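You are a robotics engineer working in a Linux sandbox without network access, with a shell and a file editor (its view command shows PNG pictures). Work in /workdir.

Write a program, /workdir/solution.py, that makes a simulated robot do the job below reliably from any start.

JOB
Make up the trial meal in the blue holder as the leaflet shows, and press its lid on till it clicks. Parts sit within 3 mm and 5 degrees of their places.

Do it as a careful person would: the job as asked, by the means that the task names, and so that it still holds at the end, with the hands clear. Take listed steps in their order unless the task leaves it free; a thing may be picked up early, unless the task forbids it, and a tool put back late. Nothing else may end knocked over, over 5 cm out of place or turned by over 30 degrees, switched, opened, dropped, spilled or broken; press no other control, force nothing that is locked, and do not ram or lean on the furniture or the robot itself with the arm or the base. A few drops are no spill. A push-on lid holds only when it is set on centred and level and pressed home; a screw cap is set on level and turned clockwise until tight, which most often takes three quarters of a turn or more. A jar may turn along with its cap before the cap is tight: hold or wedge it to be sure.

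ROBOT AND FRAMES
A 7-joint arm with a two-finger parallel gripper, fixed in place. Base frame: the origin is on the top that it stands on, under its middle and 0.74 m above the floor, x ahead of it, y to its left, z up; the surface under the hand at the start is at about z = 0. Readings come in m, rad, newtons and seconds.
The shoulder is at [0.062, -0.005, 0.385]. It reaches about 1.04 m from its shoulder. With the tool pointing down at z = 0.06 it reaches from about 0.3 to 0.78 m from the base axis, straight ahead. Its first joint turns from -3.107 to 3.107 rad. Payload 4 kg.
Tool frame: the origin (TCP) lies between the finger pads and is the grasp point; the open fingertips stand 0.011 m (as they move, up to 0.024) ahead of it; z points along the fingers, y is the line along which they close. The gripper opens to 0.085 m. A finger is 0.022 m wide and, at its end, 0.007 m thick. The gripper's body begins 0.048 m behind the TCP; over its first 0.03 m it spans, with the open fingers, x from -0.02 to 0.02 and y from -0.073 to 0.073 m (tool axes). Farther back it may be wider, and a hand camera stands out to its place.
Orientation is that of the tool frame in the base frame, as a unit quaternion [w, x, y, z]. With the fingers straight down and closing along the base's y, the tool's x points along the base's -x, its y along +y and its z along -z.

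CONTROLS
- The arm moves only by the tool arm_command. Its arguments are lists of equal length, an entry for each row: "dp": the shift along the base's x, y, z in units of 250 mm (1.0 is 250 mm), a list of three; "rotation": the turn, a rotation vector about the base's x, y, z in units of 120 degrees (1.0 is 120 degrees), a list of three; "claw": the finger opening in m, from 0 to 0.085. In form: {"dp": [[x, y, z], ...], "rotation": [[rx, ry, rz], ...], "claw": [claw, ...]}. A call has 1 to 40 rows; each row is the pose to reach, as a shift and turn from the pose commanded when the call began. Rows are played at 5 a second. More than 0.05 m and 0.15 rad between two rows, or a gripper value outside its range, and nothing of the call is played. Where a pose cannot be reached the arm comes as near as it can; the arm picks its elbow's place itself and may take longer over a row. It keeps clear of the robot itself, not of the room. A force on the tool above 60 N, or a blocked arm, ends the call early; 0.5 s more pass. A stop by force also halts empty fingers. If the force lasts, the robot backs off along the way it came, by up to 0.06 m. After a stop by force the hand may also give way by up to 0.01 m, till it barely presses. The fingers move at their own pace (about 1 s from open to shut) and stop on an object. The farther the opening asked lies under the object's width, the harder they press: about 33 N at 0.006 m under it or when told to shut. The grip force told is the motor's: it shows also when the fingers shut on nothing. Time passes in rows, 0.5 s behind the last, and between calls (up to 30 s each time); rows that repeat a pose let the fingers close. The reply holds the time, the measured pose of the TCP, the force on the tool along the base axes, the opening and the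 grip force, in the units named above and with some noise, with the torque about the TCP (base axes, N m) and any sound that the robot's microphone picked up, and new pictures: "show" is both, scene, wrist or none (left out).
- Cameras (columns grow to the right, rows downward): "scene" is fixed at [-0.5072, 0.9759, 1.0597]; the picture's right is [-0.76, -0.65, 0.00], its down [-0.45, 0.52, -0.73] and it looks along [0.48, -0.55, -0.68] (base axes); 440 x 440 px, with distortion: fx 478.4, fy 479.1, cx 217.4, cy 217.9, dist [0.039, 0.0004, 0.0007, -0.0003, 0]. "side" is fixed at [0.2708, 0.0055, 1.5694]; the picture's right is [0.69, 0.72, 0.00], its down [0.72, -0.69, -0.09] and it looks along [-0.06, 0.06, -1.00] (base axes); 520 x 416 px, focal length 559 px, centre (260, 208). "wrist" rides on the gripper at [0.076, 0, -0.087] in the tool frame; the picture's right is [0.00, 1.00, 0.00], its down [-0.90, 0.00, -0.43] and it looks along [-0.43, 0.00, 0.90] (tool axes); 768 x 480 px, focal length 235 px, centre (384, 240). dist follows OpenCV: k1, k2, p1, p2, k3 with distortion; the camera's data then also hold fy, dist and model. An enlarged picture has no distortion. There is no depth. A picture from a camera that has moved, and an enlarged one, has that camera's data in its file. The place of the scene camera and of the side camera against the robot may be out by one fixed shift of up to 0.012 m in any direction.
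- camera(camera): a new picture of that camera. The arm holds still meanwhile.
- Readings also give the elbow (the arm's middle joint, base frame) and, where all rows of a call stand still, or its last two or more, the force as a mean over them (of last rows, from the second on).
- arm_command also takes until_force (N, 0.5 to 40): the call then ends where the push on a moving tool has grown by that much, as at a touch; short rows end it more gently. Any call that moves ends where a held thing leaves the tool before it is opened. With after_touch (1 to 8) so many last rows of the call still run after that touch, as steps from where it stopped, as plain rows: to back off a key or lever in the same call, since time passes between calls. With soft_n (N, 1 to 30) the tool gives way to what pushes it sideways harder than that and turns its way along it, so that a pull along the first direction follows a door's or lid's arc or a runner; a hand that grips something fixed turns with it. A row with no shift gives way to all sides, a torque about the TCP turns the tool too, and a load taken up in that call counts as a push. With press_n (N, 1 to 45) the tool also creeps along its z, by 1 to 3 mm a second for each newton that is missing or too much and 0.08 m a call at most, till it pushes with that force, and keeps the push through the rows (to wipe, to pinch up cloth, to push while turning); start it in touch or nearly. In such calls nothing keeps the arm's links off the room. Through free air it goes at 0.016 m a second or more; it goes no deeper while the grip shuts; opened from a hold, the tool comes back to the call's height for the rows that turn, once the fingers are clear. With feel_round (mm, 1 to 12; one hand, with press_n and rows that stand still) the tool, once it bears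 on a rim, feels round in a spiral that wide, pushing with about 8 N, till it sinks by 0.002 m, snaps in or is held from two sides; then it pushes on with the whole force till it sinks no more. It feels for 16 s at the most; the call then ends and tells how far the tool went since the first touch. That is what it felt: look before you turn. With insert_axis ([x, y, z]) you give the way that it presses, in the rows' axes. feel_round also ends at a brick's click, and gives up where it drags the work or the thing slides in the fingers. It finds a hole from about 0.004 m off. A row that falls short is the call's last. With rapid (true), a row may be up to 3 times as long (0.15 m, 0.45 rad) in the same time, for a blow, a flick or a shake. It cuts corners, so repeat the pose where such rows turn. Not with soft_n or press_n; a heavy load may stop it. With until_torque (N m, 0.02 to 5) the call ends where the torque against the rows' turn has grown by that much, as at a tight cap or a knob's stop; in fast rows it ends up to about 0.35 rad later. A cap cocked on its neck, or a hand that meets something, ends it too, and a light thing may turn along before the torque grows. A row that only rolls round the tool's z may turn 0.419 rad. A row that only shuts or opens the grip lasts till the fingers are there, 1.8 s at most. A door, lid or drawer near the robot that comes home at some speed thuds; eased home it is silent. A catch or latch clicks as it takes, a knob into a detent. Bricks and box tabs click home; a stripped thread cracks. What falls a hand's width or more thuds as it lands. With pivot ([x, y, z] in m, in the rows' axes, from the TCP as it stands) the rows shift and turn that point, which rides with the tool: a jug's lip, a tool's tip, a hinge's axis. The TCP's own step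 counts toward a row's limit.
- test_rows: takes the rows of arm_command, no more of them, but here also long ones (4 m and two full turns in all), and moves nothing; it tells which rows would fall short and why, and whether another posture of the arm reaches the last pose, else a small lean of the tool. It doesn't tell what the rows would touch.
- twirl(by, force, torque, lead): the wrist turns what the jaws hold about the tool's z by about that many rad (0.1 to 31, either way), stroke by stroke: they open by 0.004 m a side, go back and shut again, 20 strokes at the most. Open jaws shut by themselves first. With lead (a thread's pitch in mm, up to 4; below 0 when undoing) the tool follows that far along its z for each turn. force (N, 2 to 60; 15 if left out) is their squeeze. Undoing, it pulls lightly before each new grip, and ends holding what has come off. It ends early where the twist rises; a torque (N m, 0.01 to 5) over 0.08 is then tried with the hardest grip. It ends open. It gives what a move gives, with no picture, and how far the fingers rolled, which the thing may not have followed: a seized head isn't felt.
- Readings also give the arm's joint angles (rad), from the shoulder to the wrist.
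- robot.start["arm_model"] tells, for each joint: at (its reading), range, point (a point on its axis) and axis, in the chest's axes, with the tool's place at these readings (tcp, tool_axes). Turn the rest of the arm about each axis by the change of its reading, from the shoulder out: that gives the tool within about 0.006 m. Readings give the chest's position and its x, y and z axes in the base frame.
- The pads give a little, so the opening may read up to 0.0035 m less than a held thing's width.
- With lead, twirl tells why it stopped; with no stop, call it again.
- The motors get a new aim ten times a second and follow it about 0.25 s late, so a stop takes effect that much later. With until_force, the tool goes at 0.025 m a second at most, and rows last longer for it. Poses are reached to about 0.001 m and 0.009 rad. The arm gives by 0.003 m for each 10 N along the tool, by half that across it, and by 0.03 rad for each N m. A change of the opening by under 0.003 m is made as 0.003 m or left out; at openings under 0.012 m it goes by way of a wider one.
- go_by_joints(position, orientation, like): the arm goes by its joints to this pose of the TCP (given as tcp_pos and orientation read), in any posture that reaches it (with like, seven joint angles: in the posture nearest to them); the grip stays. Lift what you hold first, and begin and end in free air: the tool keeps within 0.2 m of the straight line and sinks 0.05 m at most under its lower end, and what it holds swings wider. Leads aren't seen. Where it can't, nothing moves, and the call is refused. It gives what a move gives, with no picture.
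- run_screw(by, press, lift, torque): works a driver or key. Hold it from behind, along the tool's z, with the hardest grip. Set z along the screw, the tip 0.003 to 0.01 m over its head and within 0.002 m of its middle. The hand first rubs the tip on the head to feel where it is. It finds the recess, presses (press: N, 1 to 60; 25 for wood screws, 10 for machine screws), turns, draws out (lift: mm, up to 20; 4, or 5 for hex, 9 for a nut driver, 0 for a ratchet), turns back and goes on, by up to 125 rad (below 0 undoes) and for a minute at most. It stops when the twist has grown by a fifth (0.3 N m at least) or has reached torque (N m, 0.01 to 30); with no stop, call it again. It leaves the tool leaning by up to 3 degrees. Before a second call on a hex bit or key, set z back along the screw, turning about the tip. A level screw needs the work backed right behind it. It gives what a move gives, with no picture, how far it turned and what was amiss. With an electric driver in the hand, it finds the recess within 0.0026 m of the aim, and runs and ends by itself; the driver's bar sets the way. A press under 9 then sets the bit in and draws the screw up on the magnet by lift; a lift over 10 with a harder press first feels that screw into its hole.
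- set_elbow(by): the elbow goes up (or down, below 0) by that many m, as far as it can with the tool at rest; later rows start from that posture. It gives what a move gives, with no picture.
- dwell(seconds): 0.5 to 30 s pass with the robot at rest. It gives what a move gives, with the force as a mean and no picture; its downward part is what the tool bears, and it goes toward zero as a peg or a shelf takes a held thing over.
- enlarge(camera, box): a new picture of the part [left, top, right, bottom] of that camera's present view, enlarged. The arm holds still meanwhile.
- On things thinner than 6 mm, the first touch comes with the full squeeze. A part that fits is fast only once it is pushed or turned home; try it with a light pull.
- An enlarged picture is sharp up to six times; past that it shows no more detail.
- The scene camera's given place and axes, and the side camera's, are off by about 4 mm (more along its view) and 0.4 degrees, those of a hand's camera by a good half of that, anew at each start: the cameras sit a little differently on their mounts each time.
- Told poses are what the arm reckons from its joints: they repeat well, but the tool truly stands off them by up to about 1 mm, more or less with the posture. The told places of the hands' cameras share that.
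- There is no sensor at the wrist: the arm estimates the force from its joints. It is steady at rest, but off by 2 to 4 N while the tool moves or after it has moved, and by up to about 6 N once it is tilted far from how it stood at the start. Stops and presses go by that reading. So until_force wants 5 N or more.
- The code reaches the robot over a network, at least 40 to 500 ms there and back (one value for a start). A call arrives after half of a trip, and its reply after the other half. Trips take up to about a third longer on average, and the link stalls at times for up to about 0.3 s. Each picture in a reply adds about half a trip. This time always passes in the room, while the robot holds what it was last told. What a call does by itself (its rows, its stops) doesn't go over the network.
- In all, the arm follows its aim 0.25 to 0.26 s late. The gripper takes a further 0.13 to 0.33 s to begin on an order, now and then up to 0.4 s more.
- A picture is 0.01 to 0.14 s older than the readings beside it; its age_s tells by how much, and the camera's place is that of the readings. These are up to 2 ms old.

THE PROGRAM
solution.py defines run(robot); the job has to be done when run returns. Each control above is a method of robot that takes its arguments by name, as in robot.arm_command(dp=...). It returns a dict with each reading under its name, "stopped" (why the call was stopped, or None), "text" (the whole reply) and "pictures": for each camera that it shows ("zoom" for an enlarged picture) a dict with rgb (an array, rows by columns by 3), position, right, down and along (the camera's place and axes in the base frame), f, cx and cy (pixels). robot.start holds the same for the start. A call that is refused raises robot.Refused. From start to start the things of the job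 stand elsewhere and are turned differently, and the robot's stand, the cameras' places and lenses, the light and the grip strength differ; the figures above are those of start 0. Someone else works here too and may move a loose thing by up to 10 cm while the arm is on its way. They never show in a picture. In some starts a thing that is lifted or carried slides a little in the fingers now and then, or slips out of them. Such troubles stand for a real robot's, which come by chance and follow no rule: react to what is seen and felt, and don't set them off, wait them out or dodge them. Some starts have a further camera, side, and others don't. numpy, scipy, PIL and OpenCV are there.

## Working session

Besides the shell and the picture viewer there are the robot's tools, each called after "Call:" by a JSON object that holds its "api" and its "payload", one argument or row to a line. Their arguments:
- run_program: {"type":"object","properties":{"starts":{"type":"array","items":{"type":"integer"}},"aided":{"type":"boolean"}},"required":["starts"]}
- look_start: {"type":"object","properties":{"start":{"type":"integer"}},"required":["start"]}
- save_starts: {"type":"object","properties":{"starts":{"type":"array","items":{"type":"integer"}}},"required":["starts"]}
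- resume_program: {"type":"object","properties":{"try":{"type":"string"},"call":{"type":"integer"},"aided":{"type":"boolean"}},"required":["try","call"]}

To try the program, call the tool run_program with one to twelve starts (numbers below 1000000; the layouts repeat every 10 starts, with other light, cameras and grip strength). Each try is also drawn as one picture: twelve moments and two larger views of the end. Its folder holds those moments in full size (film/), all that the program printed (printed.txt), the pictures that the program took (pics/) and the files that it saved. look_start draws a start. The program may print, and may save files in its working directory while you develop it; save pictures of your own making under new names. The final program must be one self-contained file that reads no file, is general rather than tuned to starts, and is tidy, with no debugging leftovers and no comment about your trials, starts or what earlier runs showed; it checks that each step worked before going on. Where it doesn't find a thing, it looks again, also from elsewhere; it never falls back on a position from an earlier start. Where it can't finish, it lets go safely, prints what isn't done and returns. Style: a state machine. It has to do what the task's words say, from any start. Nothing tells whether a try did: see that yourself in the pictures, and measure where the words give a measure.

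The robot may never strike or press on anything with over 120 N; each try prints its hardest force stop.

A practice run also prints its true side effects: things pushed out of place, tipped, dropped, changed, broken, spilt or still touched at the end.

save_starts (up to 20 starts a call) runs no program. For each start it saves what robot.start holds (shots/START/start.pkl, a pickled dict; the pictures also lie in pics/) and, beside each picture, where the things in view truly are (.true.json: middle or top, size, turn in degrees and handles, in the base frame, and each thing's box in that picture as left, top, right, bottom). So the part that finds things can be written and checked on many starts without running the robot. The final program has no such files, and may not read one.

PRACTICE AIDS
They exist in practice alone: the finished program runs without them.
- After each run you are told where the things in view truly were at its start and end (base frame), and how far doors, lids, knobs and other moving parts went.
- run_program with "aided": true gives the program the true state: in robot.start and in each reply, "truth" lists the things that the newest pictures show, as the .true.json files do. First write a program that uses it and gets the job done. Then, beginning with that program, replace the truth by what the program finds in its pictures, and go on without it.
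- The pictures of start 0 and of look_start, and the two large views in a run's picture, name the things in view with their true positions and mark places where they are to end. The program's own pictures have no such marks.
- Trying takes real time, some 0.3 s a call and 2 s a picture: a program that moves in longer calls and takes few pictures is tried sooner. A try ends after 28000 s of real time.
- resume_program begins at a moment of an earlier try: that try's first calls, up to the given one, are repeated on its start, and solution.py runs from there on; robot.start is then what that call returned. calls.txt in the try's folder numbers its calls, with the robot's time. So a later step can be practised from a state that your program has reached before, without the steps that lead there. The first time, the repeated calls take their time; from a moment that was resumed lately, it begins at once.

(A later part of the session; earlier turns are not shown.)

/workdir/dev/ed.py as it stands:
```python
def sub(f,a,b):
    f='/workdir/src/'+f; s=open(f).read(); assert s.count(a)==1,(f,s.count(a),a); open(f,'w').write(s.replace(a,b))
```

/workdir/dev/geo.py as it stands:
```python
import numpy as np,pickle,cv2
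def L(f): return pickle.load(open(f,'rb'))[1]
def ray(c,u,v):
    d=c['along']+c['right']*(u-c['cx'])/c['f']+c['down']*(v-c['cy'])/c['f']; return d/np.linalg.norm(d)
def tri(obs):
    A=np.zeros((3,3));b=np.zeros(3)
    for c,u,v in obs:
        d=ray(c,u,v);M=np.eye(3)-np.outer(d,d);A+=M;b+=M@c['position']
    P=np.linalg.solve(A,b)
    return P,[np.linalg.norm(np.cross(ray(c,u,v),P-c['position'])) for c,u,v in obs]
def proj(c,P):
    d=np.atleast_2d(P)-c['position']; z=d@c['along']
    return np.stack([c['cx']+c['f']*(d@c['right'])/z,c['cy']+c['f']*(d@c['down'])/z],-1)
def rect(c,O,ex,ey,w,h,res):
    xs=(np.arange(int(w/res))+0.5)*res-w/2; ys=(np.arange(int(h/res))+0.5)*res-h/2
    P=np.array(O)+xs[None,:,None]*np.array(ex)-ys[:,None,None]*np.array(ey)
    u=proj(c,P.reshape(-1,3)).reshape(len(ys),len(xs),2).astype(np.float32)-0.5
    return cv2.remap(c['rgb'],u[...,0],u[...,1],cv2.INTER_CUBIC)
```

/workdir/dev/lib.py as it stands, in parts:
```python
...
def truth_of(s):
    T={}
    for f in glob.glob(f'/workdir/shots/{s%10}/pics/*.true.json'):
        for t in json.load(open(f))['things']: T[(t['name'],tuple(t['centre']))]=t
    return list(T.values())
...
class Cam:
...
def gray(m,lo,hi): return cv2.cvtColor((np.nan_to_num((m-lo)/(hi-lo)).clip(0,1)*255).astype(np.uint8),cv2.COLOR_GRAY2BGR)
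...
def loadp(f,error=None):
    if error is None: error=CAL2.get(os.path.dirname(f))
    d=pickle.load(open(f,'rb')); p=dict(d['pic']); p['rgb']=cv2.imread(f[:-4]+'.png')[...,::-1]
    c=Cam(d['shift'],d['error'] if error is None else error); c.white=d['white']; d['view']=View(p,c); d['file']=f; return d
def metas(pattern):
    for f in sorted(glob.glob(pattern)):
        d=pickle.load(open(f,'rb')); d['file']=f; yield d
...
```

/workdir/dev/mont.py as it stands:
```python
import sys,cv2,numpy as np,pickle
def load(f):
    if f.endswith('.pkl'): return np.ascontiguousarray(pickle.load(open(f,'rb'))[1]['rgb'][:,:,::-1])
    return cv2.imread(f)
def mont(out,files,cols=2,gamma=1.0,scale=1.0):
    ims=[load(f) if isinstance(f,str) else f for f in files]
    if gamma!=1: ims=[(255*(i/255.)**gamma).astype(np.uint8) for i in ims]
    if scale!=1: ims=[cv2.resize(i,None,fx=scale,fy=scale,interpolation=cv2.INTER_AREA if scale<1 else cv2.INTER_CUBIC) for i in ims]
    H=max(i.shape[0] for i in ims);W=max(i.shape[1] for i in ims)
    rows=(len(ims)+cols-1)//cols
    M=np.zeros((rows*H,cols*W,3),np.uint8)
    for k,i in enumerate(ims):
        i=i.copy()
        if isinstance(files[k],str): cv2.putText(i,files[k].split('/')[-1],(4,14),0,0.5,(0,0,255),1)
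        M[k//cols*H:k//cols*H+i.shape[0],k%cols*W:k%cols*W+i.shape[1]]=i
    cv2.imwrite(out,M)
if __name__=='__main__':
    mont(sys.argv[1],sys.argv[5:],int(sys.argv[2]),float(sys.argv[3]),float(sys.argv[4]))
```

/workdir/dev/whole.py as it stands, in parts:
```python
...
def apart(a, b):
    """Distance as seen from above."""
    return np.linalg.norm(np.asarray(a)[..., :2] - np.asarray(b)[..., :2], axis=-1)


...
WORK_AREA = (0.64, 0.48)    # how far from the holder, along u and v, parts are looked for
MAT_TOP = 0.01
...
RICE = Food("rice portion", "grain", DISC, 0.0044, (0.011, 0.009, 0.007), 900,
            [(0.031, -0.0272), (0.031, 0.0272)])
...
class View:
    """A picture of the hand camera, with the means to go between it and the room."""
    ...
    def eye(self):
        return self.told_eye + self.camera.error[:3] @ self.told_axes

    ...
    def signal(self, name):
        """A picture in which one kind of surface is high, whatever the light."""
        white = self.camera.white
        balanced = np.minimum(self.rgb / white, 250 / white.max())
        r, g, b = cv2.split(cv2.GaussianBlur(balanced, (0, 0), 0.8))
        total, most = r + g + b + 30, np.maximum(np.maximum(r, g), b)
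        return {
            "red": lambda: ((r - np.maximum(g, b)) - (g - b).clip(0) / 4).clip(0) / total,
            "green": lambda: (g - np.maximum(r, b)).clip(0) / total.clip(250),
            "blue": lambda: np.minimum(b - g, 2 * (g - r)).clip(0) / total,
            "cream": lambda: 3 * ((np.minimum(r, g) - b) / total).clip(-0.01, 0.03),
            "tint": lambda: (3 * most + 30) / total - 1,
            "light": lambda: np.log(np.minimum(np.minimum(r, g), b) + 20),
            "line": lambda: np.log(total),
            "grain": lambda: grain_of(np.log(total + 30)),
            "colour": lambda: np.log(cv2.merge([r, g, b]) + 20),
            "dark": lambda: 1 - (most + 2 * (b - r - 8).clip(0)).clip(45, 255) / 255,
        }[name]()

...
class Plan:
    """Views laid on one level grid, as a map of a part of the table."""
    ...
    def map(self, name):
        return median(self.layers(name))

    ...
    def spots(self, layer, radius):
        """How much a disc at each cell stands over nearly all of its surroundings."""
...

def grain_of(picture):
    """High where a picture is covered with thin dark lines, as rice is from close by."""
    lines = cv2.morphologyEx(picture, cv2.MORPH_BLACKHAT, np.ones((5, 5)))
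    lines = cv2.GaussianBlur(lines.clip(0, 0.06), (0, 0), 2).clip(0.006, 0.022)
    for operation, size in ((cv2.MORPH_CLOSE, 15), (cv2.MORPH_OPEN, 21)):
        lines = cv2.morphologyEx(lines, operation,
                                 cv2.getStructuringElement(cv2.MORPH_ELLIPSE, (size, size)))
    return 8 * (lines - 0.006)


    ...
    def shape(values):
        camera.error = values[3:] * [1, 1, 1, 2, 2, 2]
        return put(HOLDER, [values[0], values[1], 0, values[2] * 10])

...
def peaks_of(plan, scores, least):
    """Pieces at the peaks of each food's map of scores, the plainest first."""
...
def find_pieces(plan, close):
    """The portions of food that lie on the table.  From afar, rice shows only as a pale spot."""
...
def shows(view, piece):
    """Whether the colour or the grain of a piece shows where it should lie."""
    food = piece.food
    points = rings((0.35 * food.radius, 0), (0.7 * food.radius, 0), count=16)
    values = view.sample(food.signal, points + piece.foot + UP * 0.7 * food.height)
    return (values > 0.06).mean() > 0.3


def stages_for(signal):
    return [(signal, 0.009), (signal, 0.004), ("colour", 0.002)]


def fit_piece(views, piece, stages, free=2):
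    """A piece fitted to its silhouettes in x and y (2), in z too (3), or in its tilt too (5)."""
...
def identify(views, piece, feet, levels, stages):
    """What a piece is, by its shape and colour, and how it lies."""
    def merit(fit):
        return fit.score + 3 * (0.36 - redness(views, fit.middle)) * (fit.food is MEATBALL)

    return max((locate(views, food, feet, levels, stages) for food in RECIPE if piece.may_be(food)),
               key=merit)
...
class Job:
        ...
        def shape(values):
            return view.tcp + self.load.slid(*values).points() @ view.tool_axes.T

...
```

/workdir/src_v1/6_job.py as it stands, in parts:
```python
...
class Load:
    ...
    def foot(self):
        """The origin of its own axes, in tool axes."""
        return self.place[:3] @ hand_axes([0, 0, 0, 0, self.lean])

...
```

View /workdir/v/a.png

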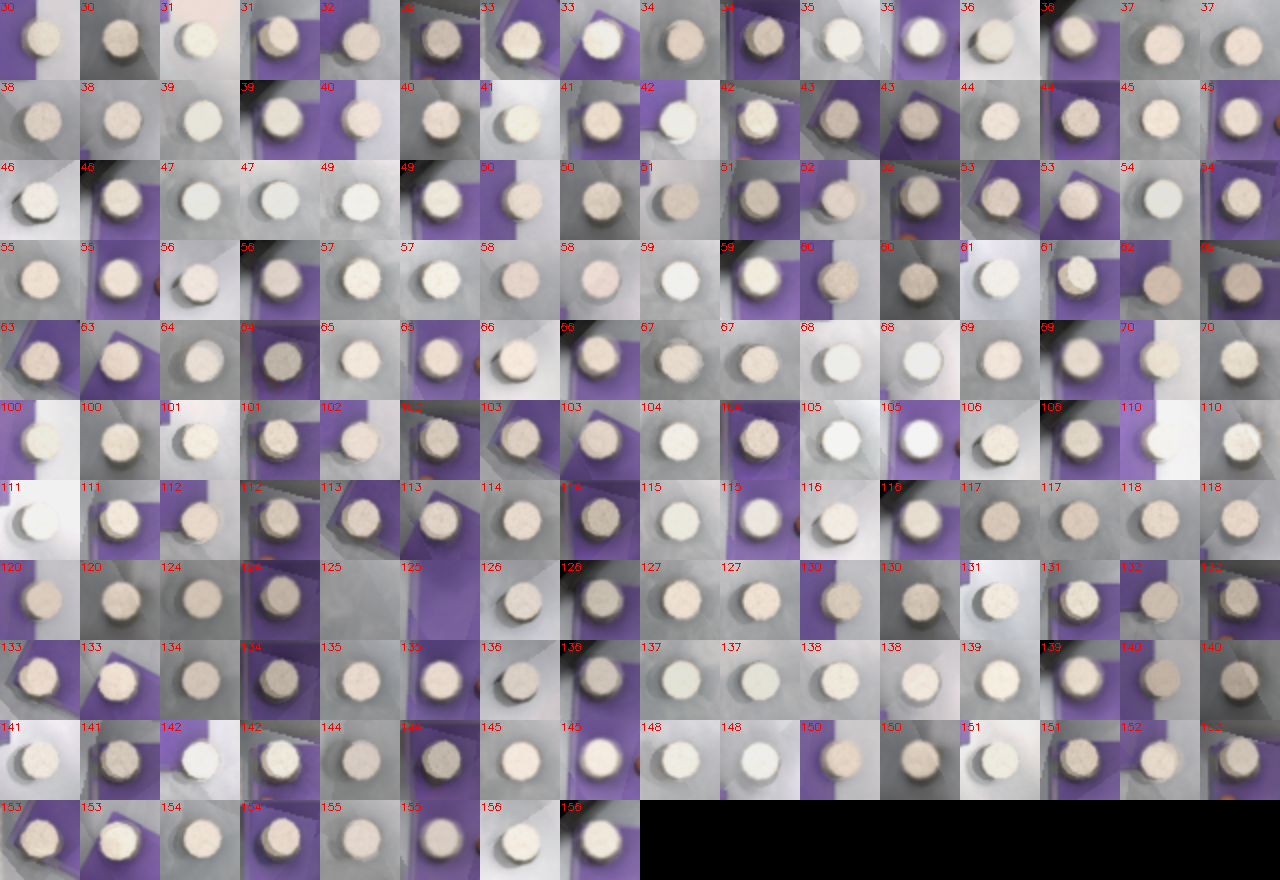

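```bash
cd /workdir/dev; cat > rice3.py <<'E'
import sys; sys.path.insert(0,'/workdir/dev')
from lib import *
D=pickle.load(open('/tmp/rice_maps.pkl','rb')); D.pop(125)
def ring_score(plan,M):
    L_=M['line']; g=np.gradient(cv2.GaussianBlur(np.nan_to_num(L_,nan=np.nanmean(L_)),(0,0),0.7))
    r=RICE.radius/plan.cell; out=[]
    for a in np.arange(16)*np.pi/8:
        rad=np.abs(g[1]*np.cos(a)+g[0]*np.sin(a))-np.abs(-g[1]*np.sin(a)+g[0]*np.cos(a))
        rad=cv2.dilate(rad,np.ones((2,2)))
        out.append(cv2.warpAffine(rad,np.array([[1,0,-r*np.cos(a)],[0,1,-r*np.sin(a)]]),rad.shape[::-1]))
    return np.sort(out,0)[4]
for name,fn in (('cream',lambda p,M:p.spots(M['cream'],0.9*RICE.radius)),
                ('sum.1',lambda p,M:p.spots(M['cream']+0.1*M['light'],0.9*RICE.radius)),
                ('sum.2',lambda p,M:p.spots(M['cream']+0.2*M['light'],0.9*RICE.radius)),
                ('sum.15',lambda p,M:p.spots(M['cream']+0.15*M['light'],0.9*RICE.radius)),
                ('ring',ring_score)):
    T=[];PH=[];worse=[]
    for s,d in sorted(D.items()):
        plan=Plan([],d['place'],WORK_AREA,0.0025); M={k:v.astype(np.float32) for k,v in d['maps'].items()}
        tr=truth_of(s); R=[np.array(t['centre']) for t in tr if 'rice' in t['name']]
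        other=[np.array(t['centre']) for t in tr if any(k in t['name'] for k in ('meat','gravy','pea'))]
        pk=[p for p in peaks_of(plan,{RICE:fn(plan,M)},0.004) if all(apart(p.foot,o)>0.03 for o in other)]
        t=[max([p.score for p in pk if apart(p.foot,r)<0.015],default=0) for r in R]
        ph=[(round(float(p.score),3),s,np.round(p.foot[:2],2).tolist()) for p in pk if all(apart(p.foot,r)>0.03 for r in R)]
        T+=[(round(float(x),3),s) for x in t]; PH+=ph
        worse+=[(s,sum(q[0]>x for q in ph)) for x in t if any(q[0]>x for q in ph)]
    print(name,'lowest true',sorted(T)[:10]); print('   phantoms >.015/.02/.027/.04:',[sum(q[0]>k for q in PH) for k in (.015,.02,.027,.04)],sorted(PH)[::-1][:12]); print('   outranked',worse)
E
python3 rice3.py
```

```text
cream lowest true [(0.012, 59), (0.012, 105), (0.012, 111), (0.014, 68), (0.015, 68), (0.015, 142), (0.016, 110), (0.02, 47), (0.02, 49), (0.028, 42)]
   phantoms >.015/.02/.027/.04: [31, 6, 0, 0] [(0.025, 38, [0.2, 0.41]), (0.024, 64, [0.12, 0.08]), (0.023, 148, [0.19, 0.33]), (0.023, 64, [0.24, 0.38]), (0.022, 148, [0.19, 0.4]), (0.022, 112, [0.2, 0.48]), (0.019, 142, [0.2, 0.48]), (0.019, 112, [0.2, 0.42]), (0.019, 38, [0.19, 0.34]), (0.018, 152, [0.2, 0.47]), (0.018, 140, [0.05, 0.66]), (0.018, 112, [0.12, 0.16])]
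   outranked [(68, np.int64(2)), (68, np.int64(2)), (111, np.int64(2)), (142, np.int64(2))]
sum.1 lowest true [(0.013, 110), (0.013, 111), (0.023, 68), (0.026, 142), (0.029, 68), (0.03, 105), (0.037, 59), (0.038, 42), (0.041, 49), (0.046, 151)]
   phantoms >.015/.02/.027/.04: [338, 171, 87, 41] [(0.062, 148, [0.15, 0.13]), (0.06, 34, [0.16, 0.13]), (0.059, 54, [0.15, 0.12]), (0.057, 114, [0.15, 0.13]), (0.054, 44, [0.15, 0.13]), (0.053, 124, [0.15, 0.13]), (0.053, 68, [0.16, 0.12]), (0.052, 154, [0.15, 0.12]), (0.052, 112, [0.15, 0.13]), (0.052, 110, [0.15, 0.12]), (0.051, 150, [0.15, 0.12]), (0.05, 153, [0.15, 0.12])]
   outranked [(42, np.int64(1)), (68, np.int64(4)), (68, np.int64(3)), (110, np.int64(12)), (111, np.int64(4)), (142, np.int64(1)), (148, np.int64(1)), (148, np.int64(1))]
sum.2 lowest true [(0.011, 110), (0.011, 111), (0.034, 68), (0.034, 142), (0.046, 42), (0.046, 68), (0.047, 100), (0.049, 151), (0.054, 105), (0.06, 49)]
   phantoms >.015/.02/.027/.04: [1323, 764, 399, 190] [(0.112, 34, [0.16, 0.13]), (0.11, 148, [0.15, 0.13]), (0.109, 114, [0.15, 0.12]), (0.106, 54, [0.15, 0.12]), (0.105, 44, [0.15, 0.13]), (0.104, 124, [0.15, 0.13]), (0.103, 154, [0.15, 0.12]), (0.1, 150, [0.15, 0.12]), (0.1, 110, [0.15, 0.12]), (0.099, 112, [0.15, 0.13]), (0.097, 153, [0.15, 0.12]), (0.097, 144, [0.15, 0.13])]
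   outranked [(30, np.int64(2)), (31, np.int64(1)), (36, np.int64(1)), (40, np.int64(1)), (42, np.int64(2)), (50, np.int64(1)), (52, np.int64(1)), (54, np.int64(1)), (58, np.int64(1)), (58, np.int64(1)), (68, np.int64(7)), (68, np.int64(4)), (70, np.int64(2)), (100, np.int64(3)), (102, np.int64(1)), (110, np.int64(26)), (111, np.int64(32)), (112, np.int64(1)), (120, np.int64(1)), (138, np.int64(1)), (138, np.int64(1)), (140, np.int64(1)), (142, np.int64(5)), (148, np.int64(1)), (148, np.int64(1)), (150, np.int64(1))]
sum.15 lowest true [(0.012, 110), (0.012, 111), (0.028, 68), (0.03, 142), (0.038, 68), (0.041, 42), (0.042, 105), (0.048, 100), (0.048, 151), (0.051, 49)]
   phantoms >.015/.02/.027/.04: [714, 385, 216, 98] [(0.086, 148, [0.15, 0.13]), (0.086, 34, [0.16, 0.13]), (0.083, 114, [0.15, 0.13]), (0.082, 54, [0.15, 0.12]), (0.08, 44, [0.15, 0.13]), (0.079, 124, [0.15, 0.13]), (0.077, 154, [0.15, 0.12]), (0.076, 150, [0.15, 0.12]), (0.076, 112, [0.15, 0.13]), (0.076, 110, [0.15, 0.12]), (0.075, 68, [0.16, 0.13]), (0.074, 153, [0.15, 0.12])]
   outranked [(30, np.int64(1)), (36, np.int64(1)), (42, np.int64(1)), (52, np.int64(1)), (68, np.int64(6)), (68, np.int64(3)), (70, np.int64(1)), (100, np.int64(1)), (110, np.int64(19)), (111, np.int64(14)), (142, np.int64(1)), (148, np.int64(1)), (148, np.int64(1))]
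ring lowest true [(0.0, 110), (0.005, 111), (0.009, 70), (0.009, 100), (0.015, 60), (0.016, 31), (0.016, 41), (0.017, 140), (0.018, 30), (0.019, 101)]
   phantoms >.015/.02/.027/.04: [799, 498, 254, 30] [(0.055, 34, [0.16, 0.13]), (0.054, 116, [0.44, 0.23]), (0.052, 35, [0.46, 0.31]), (0.051, 114, [0.16, 0.13]), (0.05, 141, [0.47, 0.2]), (0.048, 144, [0.16, 0.13]), (0.048, 131, [0.58, 0.07]), (0.048, 50, [0.28, 0.47]), (0.047, 154, [0.16, 0.13]), (0.047, 102, [0.26, 0.48]), (0.047, 61, [0.41, 0.15]), (0.046, 156, [0.49, 0.29])]
   outranked [(30, np.int64(9)), (31, np.int64(6)), (36, np.int64(1)), (40, np.int64(5)), (41, np.int64(8)), (42, np.int64(2)), (50, np.int64(5)), (51, np.int64(3)), (52, np.int64(4)), (60, np.int64(12)), (61, np.int64(1)), (68, np.int64(2)), (70, np.int64(23)), (100, np.int64(15)), (101, np.int64(4)), (102, np.int64(1)), (110, 91), (111, np.int64(33)), (112, np.int64(1)), (116, np.int64(1)), (120, np.int64(3)), (130, np.int64(7)), (131, np.int64(9)), (140, np.int64(7)), (141, np.int64(6)), (142, np.int64(3)), (150, np.int64(5)), (151, np.int64(5)), (156, np.int64(1))]
```

```bash
cd /workdir/dev; cat > rice4.py <<'E'
import sys; sys.path.insert(0,'/workdir/dev')
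from lib import *
T=[];PH=[]
for run in sorted(glob.glob('/workdir/runs/0[3-5]*_start*')):
    s=int(run.split('start')[1].split('_')[0]); R=[np.array(t['centre']) for t in truth_of(s) if 'rice' in t['name']]
    for d in metas(run+'/p*_fetch_food.pkl'):
        if d['food']!='rice portion' or not 0.19<d['pic']['position'][2]<0.3: continue
        if min(apart(d['foot'],r) for r in R)>0.02: continue
        v=loadp(d['file'])['view']
        if apart(v.eye,d['foot'])>0.04 and v.eye[2]<0.2: continue
        plan=Plan([v],np.r_[d['foot'][:2],0.024,0],(0.095,)*2,0.0015)
        pk=peaks_of(plan,{RICE:plan.spots(plan.map('grain'),RICE.radius)},0.0)
        t=max([p.score for p in pk if min(apart(p.foot,r) for r in R)<0.02],default=0); T.append((round(float(t),3),s,round(float(v.eye[2]),2),round(v.focal)))
        PH+=[(round(float(p.score),3),s) for p in pk if min(apart(p.foot,r) for r in R)>0.03 and apart(p.foot,d['foot'])<0.06]
print(len(T),sorted(T)[:15],np.percentile([t[0] for t in T],[5,25,50,95])); print(sorted(PH)[::-1][:10])
D=pickle.load(open('/tmp/rice_maps.pkl','rb')); D.pop(125); n=[]
for s,d in sorted(D.items()):
    plan=Plan([],d['place'],WORK_AREA,0.0025); tr=truth_of(s)
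    pk=[p.score for p in peaks_of(plan,{RICE:plan.spots(d['maps']['cream'].astype(np.float32),0.9*RICE.radius)},0.008) if all(apart(p.foot,t['centre'])>0.03 for t in tr)]
    n.append([sum(x>k for x in pk) for k in (0.008,0.01,0.012,0.015)])
print(np.mean(n,0),np.max(n,0))
E
python3 rice4.py; grep -l "STATE search" /workdir/runs/0[2-5]*/log.txt | head -20
```

```text
109 [(0.0, 55, 0.2, 600), (0.045, 105, 0.2, 600), (0.057, 104, 0.2, 543), (0.092, 136, 0.29, 882), (0.094, 54, 0.2, 543), (0.097, 136, 0.29, 882), (0.103, 124, 0.2, 543), (0.105, 101, 0.2, 543), (0.107, 117, 0.2, 753), (0.107, 142, 0.24, 1017), (0.108, 117, 0.2, 753), (0.111, 113, 0.2, 600), (0.111, 125, 0.24, 672), (0.112, 113, 0.2, 543), (0.112, 142, 0.2, 543)] [0.099 0.126 0.128 0.128]
[(0.007, 124), (0.004, 113), (0.003, 130), (0.003, 54), (0.001, 134), (0.001, 130), (0.001, 105), (0.0, 140), (0.0, 134)]
[5.41  2.94  1.41  0.422] [10  8  5  3]
/workdir/runs/054_start144/log.txt
/workdir/runs/054_start145/log.txt
/workdir/runs/054_start148/log.txt
```

```bash
cd /workdir/dev; cat > rice5.py <<'E'
import sys; sys.path.insert(0,'/workdir/dev')
from lib import *
ims=[]
for run in sorted(glob.glob('/workdir/runs/0[3-5]*_start55')+glob.glob('/workdir/runs/0[3-5]*_start10[45]')):
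    s=int(run.split('start')[1].split('_')[0]); R=[np.array(t['centre']) for t in truth_of(s) if 'rice' in t['name']]
    for d in metas(run+'/p*_fetch_food.pkl'):
        if d['food']!='rice portion' or not 0.19<d['pic']['position'][2]<0.3: continue
        if min(apart(d['foot'],r) for r in R)>0.02: continue
        v=loadp(d['file'])['view']
        plan=Plan([v],np.r_[d['foot'][:2],0.024,0],(0.095,)*2,0.0015)
        pk=peaks_of(plan,{RICE:plan.spots(plan.map('grain'),RICE.radius)},0.0)
        t=max([p.score for p in pk if min(apart(p.foot,r) for r in R)<0.02],default=0)
        if t<0.08:
            print(d['file'],t); ims.append(cv2.resize(np.vstack([v.rgb[...,::-1],gray(v.signal('grain'),0,0.13)]),(420,700)))
cv2.imwrite('/workdir/v/a.png',np.hstack(ims))
E
python3 rice5.py
```

```text
/workdir/runs/031_start55/p0256_fetch_food.pkl 0
/workdir/runs/036_start104/p0448_fetch_food.pkl 0.057214934
/workdir/runs/036_start105/p0419_fetch_food.pkl 0.044848014
```

View /workdir/v/a.png

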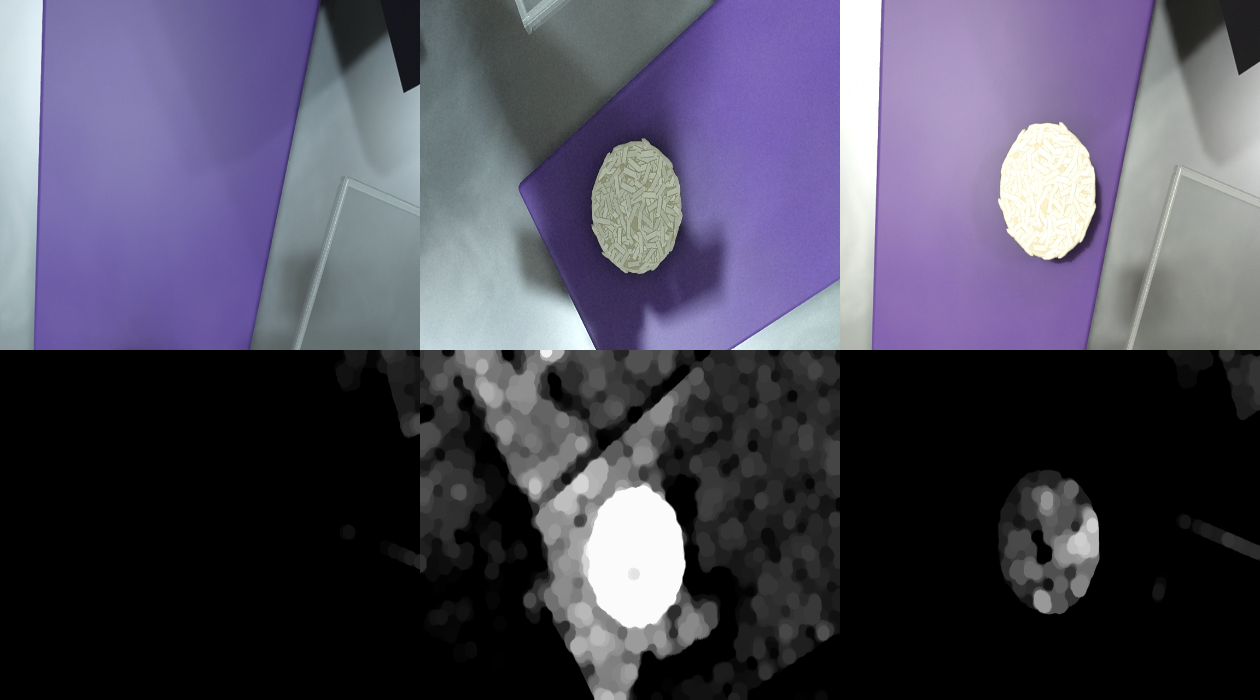

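```bash
cd /workdir/dev; cp -r ../src ../src_v9_before; cat > rice6.py <<'E'
import sys; sys.path.insert(0,'/workdir/dev')
from lib import *
import whole
def make(kind):
    def sig(v):
        white=v.camera.white; top=250/white.max()
        if kind=='raw': 
            r,g,b=cv2.split(cv2.GaussianBlur(v.rgb/white,(0,0),0.8))
        else: r,g,b=cv2.split(cv2.GaussianBlur(np.minimum(v.rgb/white,top),(0,0),0.8))
        total,most=r+g+b+30,np.maximum(np.maximum(r,g),b); pic=np.log(total+30)
        gain=1
        if kind in('gain','raw'): gain=1+2*(cv2.blur(most,(9,9))>0.96*top)
        if kind=='gain3': gain=1+3*(cv2.blur(most,(9,9))>0.96*top)
        lines=cv2.morphologyEx(pic,cv2.MORPH_BLACKHAT,np.ones((5,5)))*gain
        lines=cv2.GaussianBlur(lines.clip(0,0.06).astype(np.float32),(0,0),2).clip(0.006,0.022)
        for op,size in ((cv2.MORPH_CLOSE,15),(cv2.MORPH_OPEN,21)): lines=cv2.morphologyEx(lines,op,cv2.getStructuringElement(cv2.MORPH_ELLIPSE,(size,size)))
        return 8*(lines-0.006)
    return sig
C=[]
for run in sorted(glob.glob('/workdir/runs/0[3-5]*_start*')):
    s=int(run.split('start')[1].split('_')[0]); R=[np.array(t['centre']) for t in truth_of(s) if 'rice' in t['name']]
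    for d in metas(run+'/p*_fetch_food.pkl'):
        if d['food']!='rice portion' or not 0.19<d['pic']['position'][2]<0.3 or s==55: continue
        if min(apart(d['foot'],r) for r in R)>0.02: continue
        C.append((s,R,d))
for boost in (1.0,1.12):
  for kind in ('old','gain','gain3','raw'):
    T=[];PH=[]
    for s,R,d in C:
        v=loadp(d['file'])['view']; v.rgb=(v.rgb*boost).clip(0,255).astype(np.uint8); G=make(kind)(v); v.signal=lambda name,G=G:G
        plan=Plan([v],np.r_[d['foot'][:2],0.024,0],(0.095,)*2,0.0015)
        pk=peaks_of(plan,{RICE:plan.spots(plan.map('grain'),RICE.radius)},0.0)
        T.append((round(float(max([p.score for p in pk if min(apart(p.foot,r) for r in R)<0.02],default=0)),3),s))
        PH+=[(round(float(p.score),3),s) for p in pk if min(apart(p.foot,r) for r in R)>0.03 and apart(p.foot,d['foot'])<0.06]
    print(boost,kind,sorted(T)[:8],sorted(PH)[::-1][:4],flush=True)
E
python3 rice6.py
```

```text
1.0 old [(0.045, 105), (0.057, 104), (0.092, 136), (0.094, 54), (0.097, 136), (0.103, 124), (0.105, 101), (0.107, 117)] [(0.007, 124), (0.004, 113), (0.003, 130), (0.003, 54)]
1.0 gain [(0.057, 104), (0.092, 136), (0.094, 54), (0.097, 136), (0.103, 124), (0.105, 101), (0.107, 117), (0.107, 142)] [(0.007, 124), (0.004, 127), (0.004, 113), (0.003, 130)]
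1.0 gain3 [(0.057, 104), (0.092, 136), (0.094, 54), (0.097, 136), (0.103, 124), (0.105, 101), (0.107, 117), (0.107, 142)] [(0.016, 127), (0.007, 124), (0.004, 113), (0.003, 130)]
1.0 raw [(0.057, 104), (0.092, 136), (0.094, 54), (0.097, 101), (0.097, 136), (0.102, 142), (0.103, 124), (0.106, 142)] [(0.023, 127), (0.021, 133), (0.007, 124), (0.004, 113)]
1.12 old [(0.0, 105), (0.026, 125), (0.033, 153), (0.036, 133), (0.053, 104), (0.069, 53), (0.072, 111), (0.075, 115)] [(0.006, 124), (0.004, 113), (0.004, 54), (0.001, 134)]
1.12 gain [(0.006, 105), (0.053, 104), (0.09, 136), (0.092, 54), (0.096, 136), (0.099, 124), (0.103, 117), (0.104, 101)] [(0.006, 124), (0.004, 113), (0.004, 54), (0.001, 134)]
1.12 gain3 [(0.01, 105), (0.053, 104), (0.09, 136), (0.092, 54), (0.096, 136), (0.099, 124), (0.102, 142), (0.103, 117)] [(0.006, 124), (0.006, 117), (0.004, 113), (0.004, 54)]
1.12 raw [(0.053, 104), (0.067, 105), (0.09, 136), (0.092, 54), (0.096, 136), (0.099, 124), (0.101, 142), (0.102, 101)] [(0.011, 117), (0.006, 124), (0.004, 113), (0.004, 54)]
```

```bash
cd /workdir/dev; python3 - <<'E'
from ed import sub
sub('3_vision.py','''"grain": lambda: grain_of(np.log(total + 30)),''','''"grain": lambda: grain_of(cv2.GaussianBlur(np.float32(self.rgb), (0, 0), 0.8)),''')
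sub('3_vision.py','''def grain_of(picture):
    """High where a picture is covered with thin dark lines, as rice is from close by."""
    lines = cv2.morphologyEx(picture, cv2.MORPH_BLACKHAT, np.ones((5, 5)))
''','''def grain_of(rgb):
    """High where a picture is covered with thin dark lines, as rice is from close by."""
    lines = cv2.morphologyEx(np.log(rgb.sum(2) + 60), cv2.MORPH_BLACKHAT, np.ones((5, 5)))
    lines[cv2.blur(rgb.max(2), (9, 9)) > 244] *= 3      # glare leaves them in one colour only
''')
E
cat > rice7.py <<'E'
import sys; sys.path.insert(0,'/workdir/dev')
from lib import *
import importlib.util
spec=importlib.util.spec_from_file_location('old','/workdir/dev/final_058.py'); old=importlib.util.module_from_spec(spec); sys.modules['old']=old; spec.loader.exec_module(old)
import whole as new
C=[]
for run in sorted(glob.glob('/workdir/runs/0[3-5]*_start*')):
    s=int(run.split('start')[1].split('_')[0]); R=[np.array(t['centre']) for t in truth_of(s) if 'rice' in t['name']]
    M=[d for d in metas(run+'/p*_fetch_food.pkl') if d['food']=='rice portion']
    for a,b in zip(M,M[1:]):
        if a['pic']['position'][2]>0.19>b['pic']['position'][2] and apart(a['foot'],b['foot'])<0.02 and min(apart(b['foot'],r) for r in R)<0.006: C.append((s,min(R,key=lambda r:apart(r,b['foot'])),a,b))
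print(len(C))
boost=float(sys.argv[1])
for name,m in (('old',old),('new',new)):
    out=[]
    for s,r,a,b in C:
        V=[]
        for d in (a,b):
            p=dict(d['pic']); p['rgb']=(cv2.imread(d['file'][:-4]+'.png')[...,::-1]*boost).clip(0,255); c=Cam(d['shift'],d['error']); c.white=d['white']; V.append(m.View(p,c))
        plan=m.Plan(V[:1],np.r_[a['foot'][:2],0.024,0],(0.095,)*2,0.0015)
        pk=[p for p in m.find_pieces(plan,True) if p.food is m.RICE and apart(p.foot,a['foot'])<0.06]
        if not pk: out.append((s,0,0,0,99,0)); continue
        p=min(pk,key=lambda q:apart(q.foot,a['foot'])); sc=p.score; p.foot[2]=0.005; p.foot=m.fit_piece(V[:1],p,m.stages_for('grain')).foot
        sh=m.shows(V[1],p); f=m.identify(V,p,[p.foot],[0,MAT_TOP],m.stages_for('grain'))
        out.append((s,round(float(sc),3),int(sh),round(float(f.score),2),round(1000*float(apart(f.foot,r)),1),len(pk)-1+10*bool(np.any(f.tilt))))
    o=np.array(out); print(name,boost,'err pct',np.percentile(o[:,4],[50,90,100]),'bad:',[x for x in out if x[1]<0.05 or not x[2] or x[3]<0.6 or x[4]>2 or x[5]],flush=True)
E
python3 -c "import sys; sys.path.insert(0,'.'); import lib"; (python3 rice7.py 1.0 > /tmp/r7a.txt 2>&1 &) ; sleep 3; python3 rice7.py 1.12; sleep 5; cat /tmp/r7a.txt
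```

```text
108
old 1.12 err pct [ 0.6   1.23 99.  ] bad: [(57, 0.127, 0, 0.82, 0.8, 0), (100, 0.128, 1, 0.95, 0.5, 10), (105, 0, 0, 0, 99, 0), (110, 0.128, 1, 0.95, 1.3, 10), (117, 0.106, 1, 0.95, 2.7, 0), (120, 0.127, 1, 0.93, 1.4, 10), (125, 0, 0, 0, 99, 0), (130, 0.128, 1, 0.96, 1.3, 10), (133, 0.036, 1, 0.97, 1.5, 0), (140, 0.128, 1, 0.95, 1.1, 10), (153, 0.033, 1, 0.98, 0.7, 0)]
new 1.12 err pct [0.6  1.13 2.7 ] bad: [(57, 0.127, 0, 0.82, 0.8, 0), (100, 0.128, 1, 0.95, 0.5, 10), (110, 0.128, 1, 0.95, 1.3, 10), (117, 0.106, 1, 0.95, 2.7, 0), (120, 0.127, 1, 0.93, 1.4, 10), (130, 0.128, 1, 0.96, 1.3, 10), (140, 0.128, 1, 0.95, 1.1, 10)]
108
old 1.0 err pct [0.6  1.13 2.7 ] bad: [(57, 0.127, 0, 0.8, 0.8, 0), (100, 0.128, 1, 0.95, 0.5, 10), (105, 0.045, 1, 1.0, 0.3, 0), (110, 0.128, 1, 0.95, 1.3, 10), (117, 0.107, 1, 0.95, 2.7, 0), (120, 0.127, 1, 0.93, 1.4, 10), (130, 0.128, 1, 0.96, 1.3, 10), (140, 0.128, 1, 0.95, 1.1, 10)]
new 1.0 err pct [0.6  1.13 2.7 ] bad: [(57, 0.127, 0, 0.8, 0.8, 0), (100, 0.128, 1, 0.96, 0.5, 10), (110, 0.128, 1, 0.95, 1.3, 10), (117, 0.108, 1, 0.95, 2.7, 0), (120, 0.127, 1, 0.93, 1.4, 10), (130, 0.128, 1, 0.96, 1.3, 10), (140, 0.128, 1, 0.95, 1.1, 10)]
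```

```bash
cd /workdir/dev; cat > rice8.py <<'E'
import sys; sys.path.insert(0,'/workdir/dev')
from lib import *
ims=[]
for run in glob.glob('/workdir/runs/031_start57')+glob.glob('/workdir/runs/0*_start117')[-1:]:
    M=[d for d in metas(run+'/p*_fetch_food.pkl') if d['food']=='rice portion']
    for d in M:
        v=loadp(d['file'])['view']; print(d['file'],v.eye,v.focal,v.rgb.shape)
        ims.append(cv2.resize(np.vstack([v.rgb[...,::-1],gray(v.signal('grain'),0,0.13)]),(220,400)))
cv2.imwrite('/workdir/v/a.png',np.hstack(ims))
E
python3 rice8.py
```

```text
/workdir/runs/031_start57/p0242_fetch_food.pkl [ 0.177 -0.549  0.201] 752.7 (480, 768, 3)
/workdir/runs/031_start57/p0244_fetch_food.pkl [ 0.205 -0.65   0.151] 948.7 (480, 768, 3)
/workdir/runs/031_start57/p0262_fetch_food.pkl [ 0.25  -0.493  0.201] 752.7 (480, 768, 3)
/workdir/runs/031_start57/p0264_fetch_food.pkl [ 0.276 -0.581  0.165] 948.7 (480, 768, 3)
/workdir/runs/031_start57/p0296_fetch_food.pkl [ 0.244 -0.549  0.202] 752.7 (480, 768, 3)
/workdir/runs/031_start57/p0298_fetch_food.pkl [ 0.269 -0.638  0.164] 948.7 (480, 768, 3)
/workdir/runs/038_start117/p0427_fetch_food.pkl [ 0.184 -0.557  0.202] 752.7 (480, 768, 3)
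/workdir/runs/038_start117/p0429_fetch_food.pkl [ 0.205 -0.643  0.166] 896.0 (480, 768, 3)
/workdir/runs/038_start117/p0511_fetch_food.pkl [ 0.387 -0.152  0.203] 752.7 (480, 768, 3)
/workdir/runs/038_start117/p0513_fetch_food.pkl [ 0.5   -0.145  0.152] 1075.2 (480, 768, 3)
/workdir/runs/038_start117/p0531_fetch_food.pkl [ 0.256 -0.494  0.203] 752.7 (480, 768, 3)
/workdir/runs/038_start117/p0533_fetch_food.pkl [ 0.282 -0.584  0.166] 896.0 (480, 768, 3)
```

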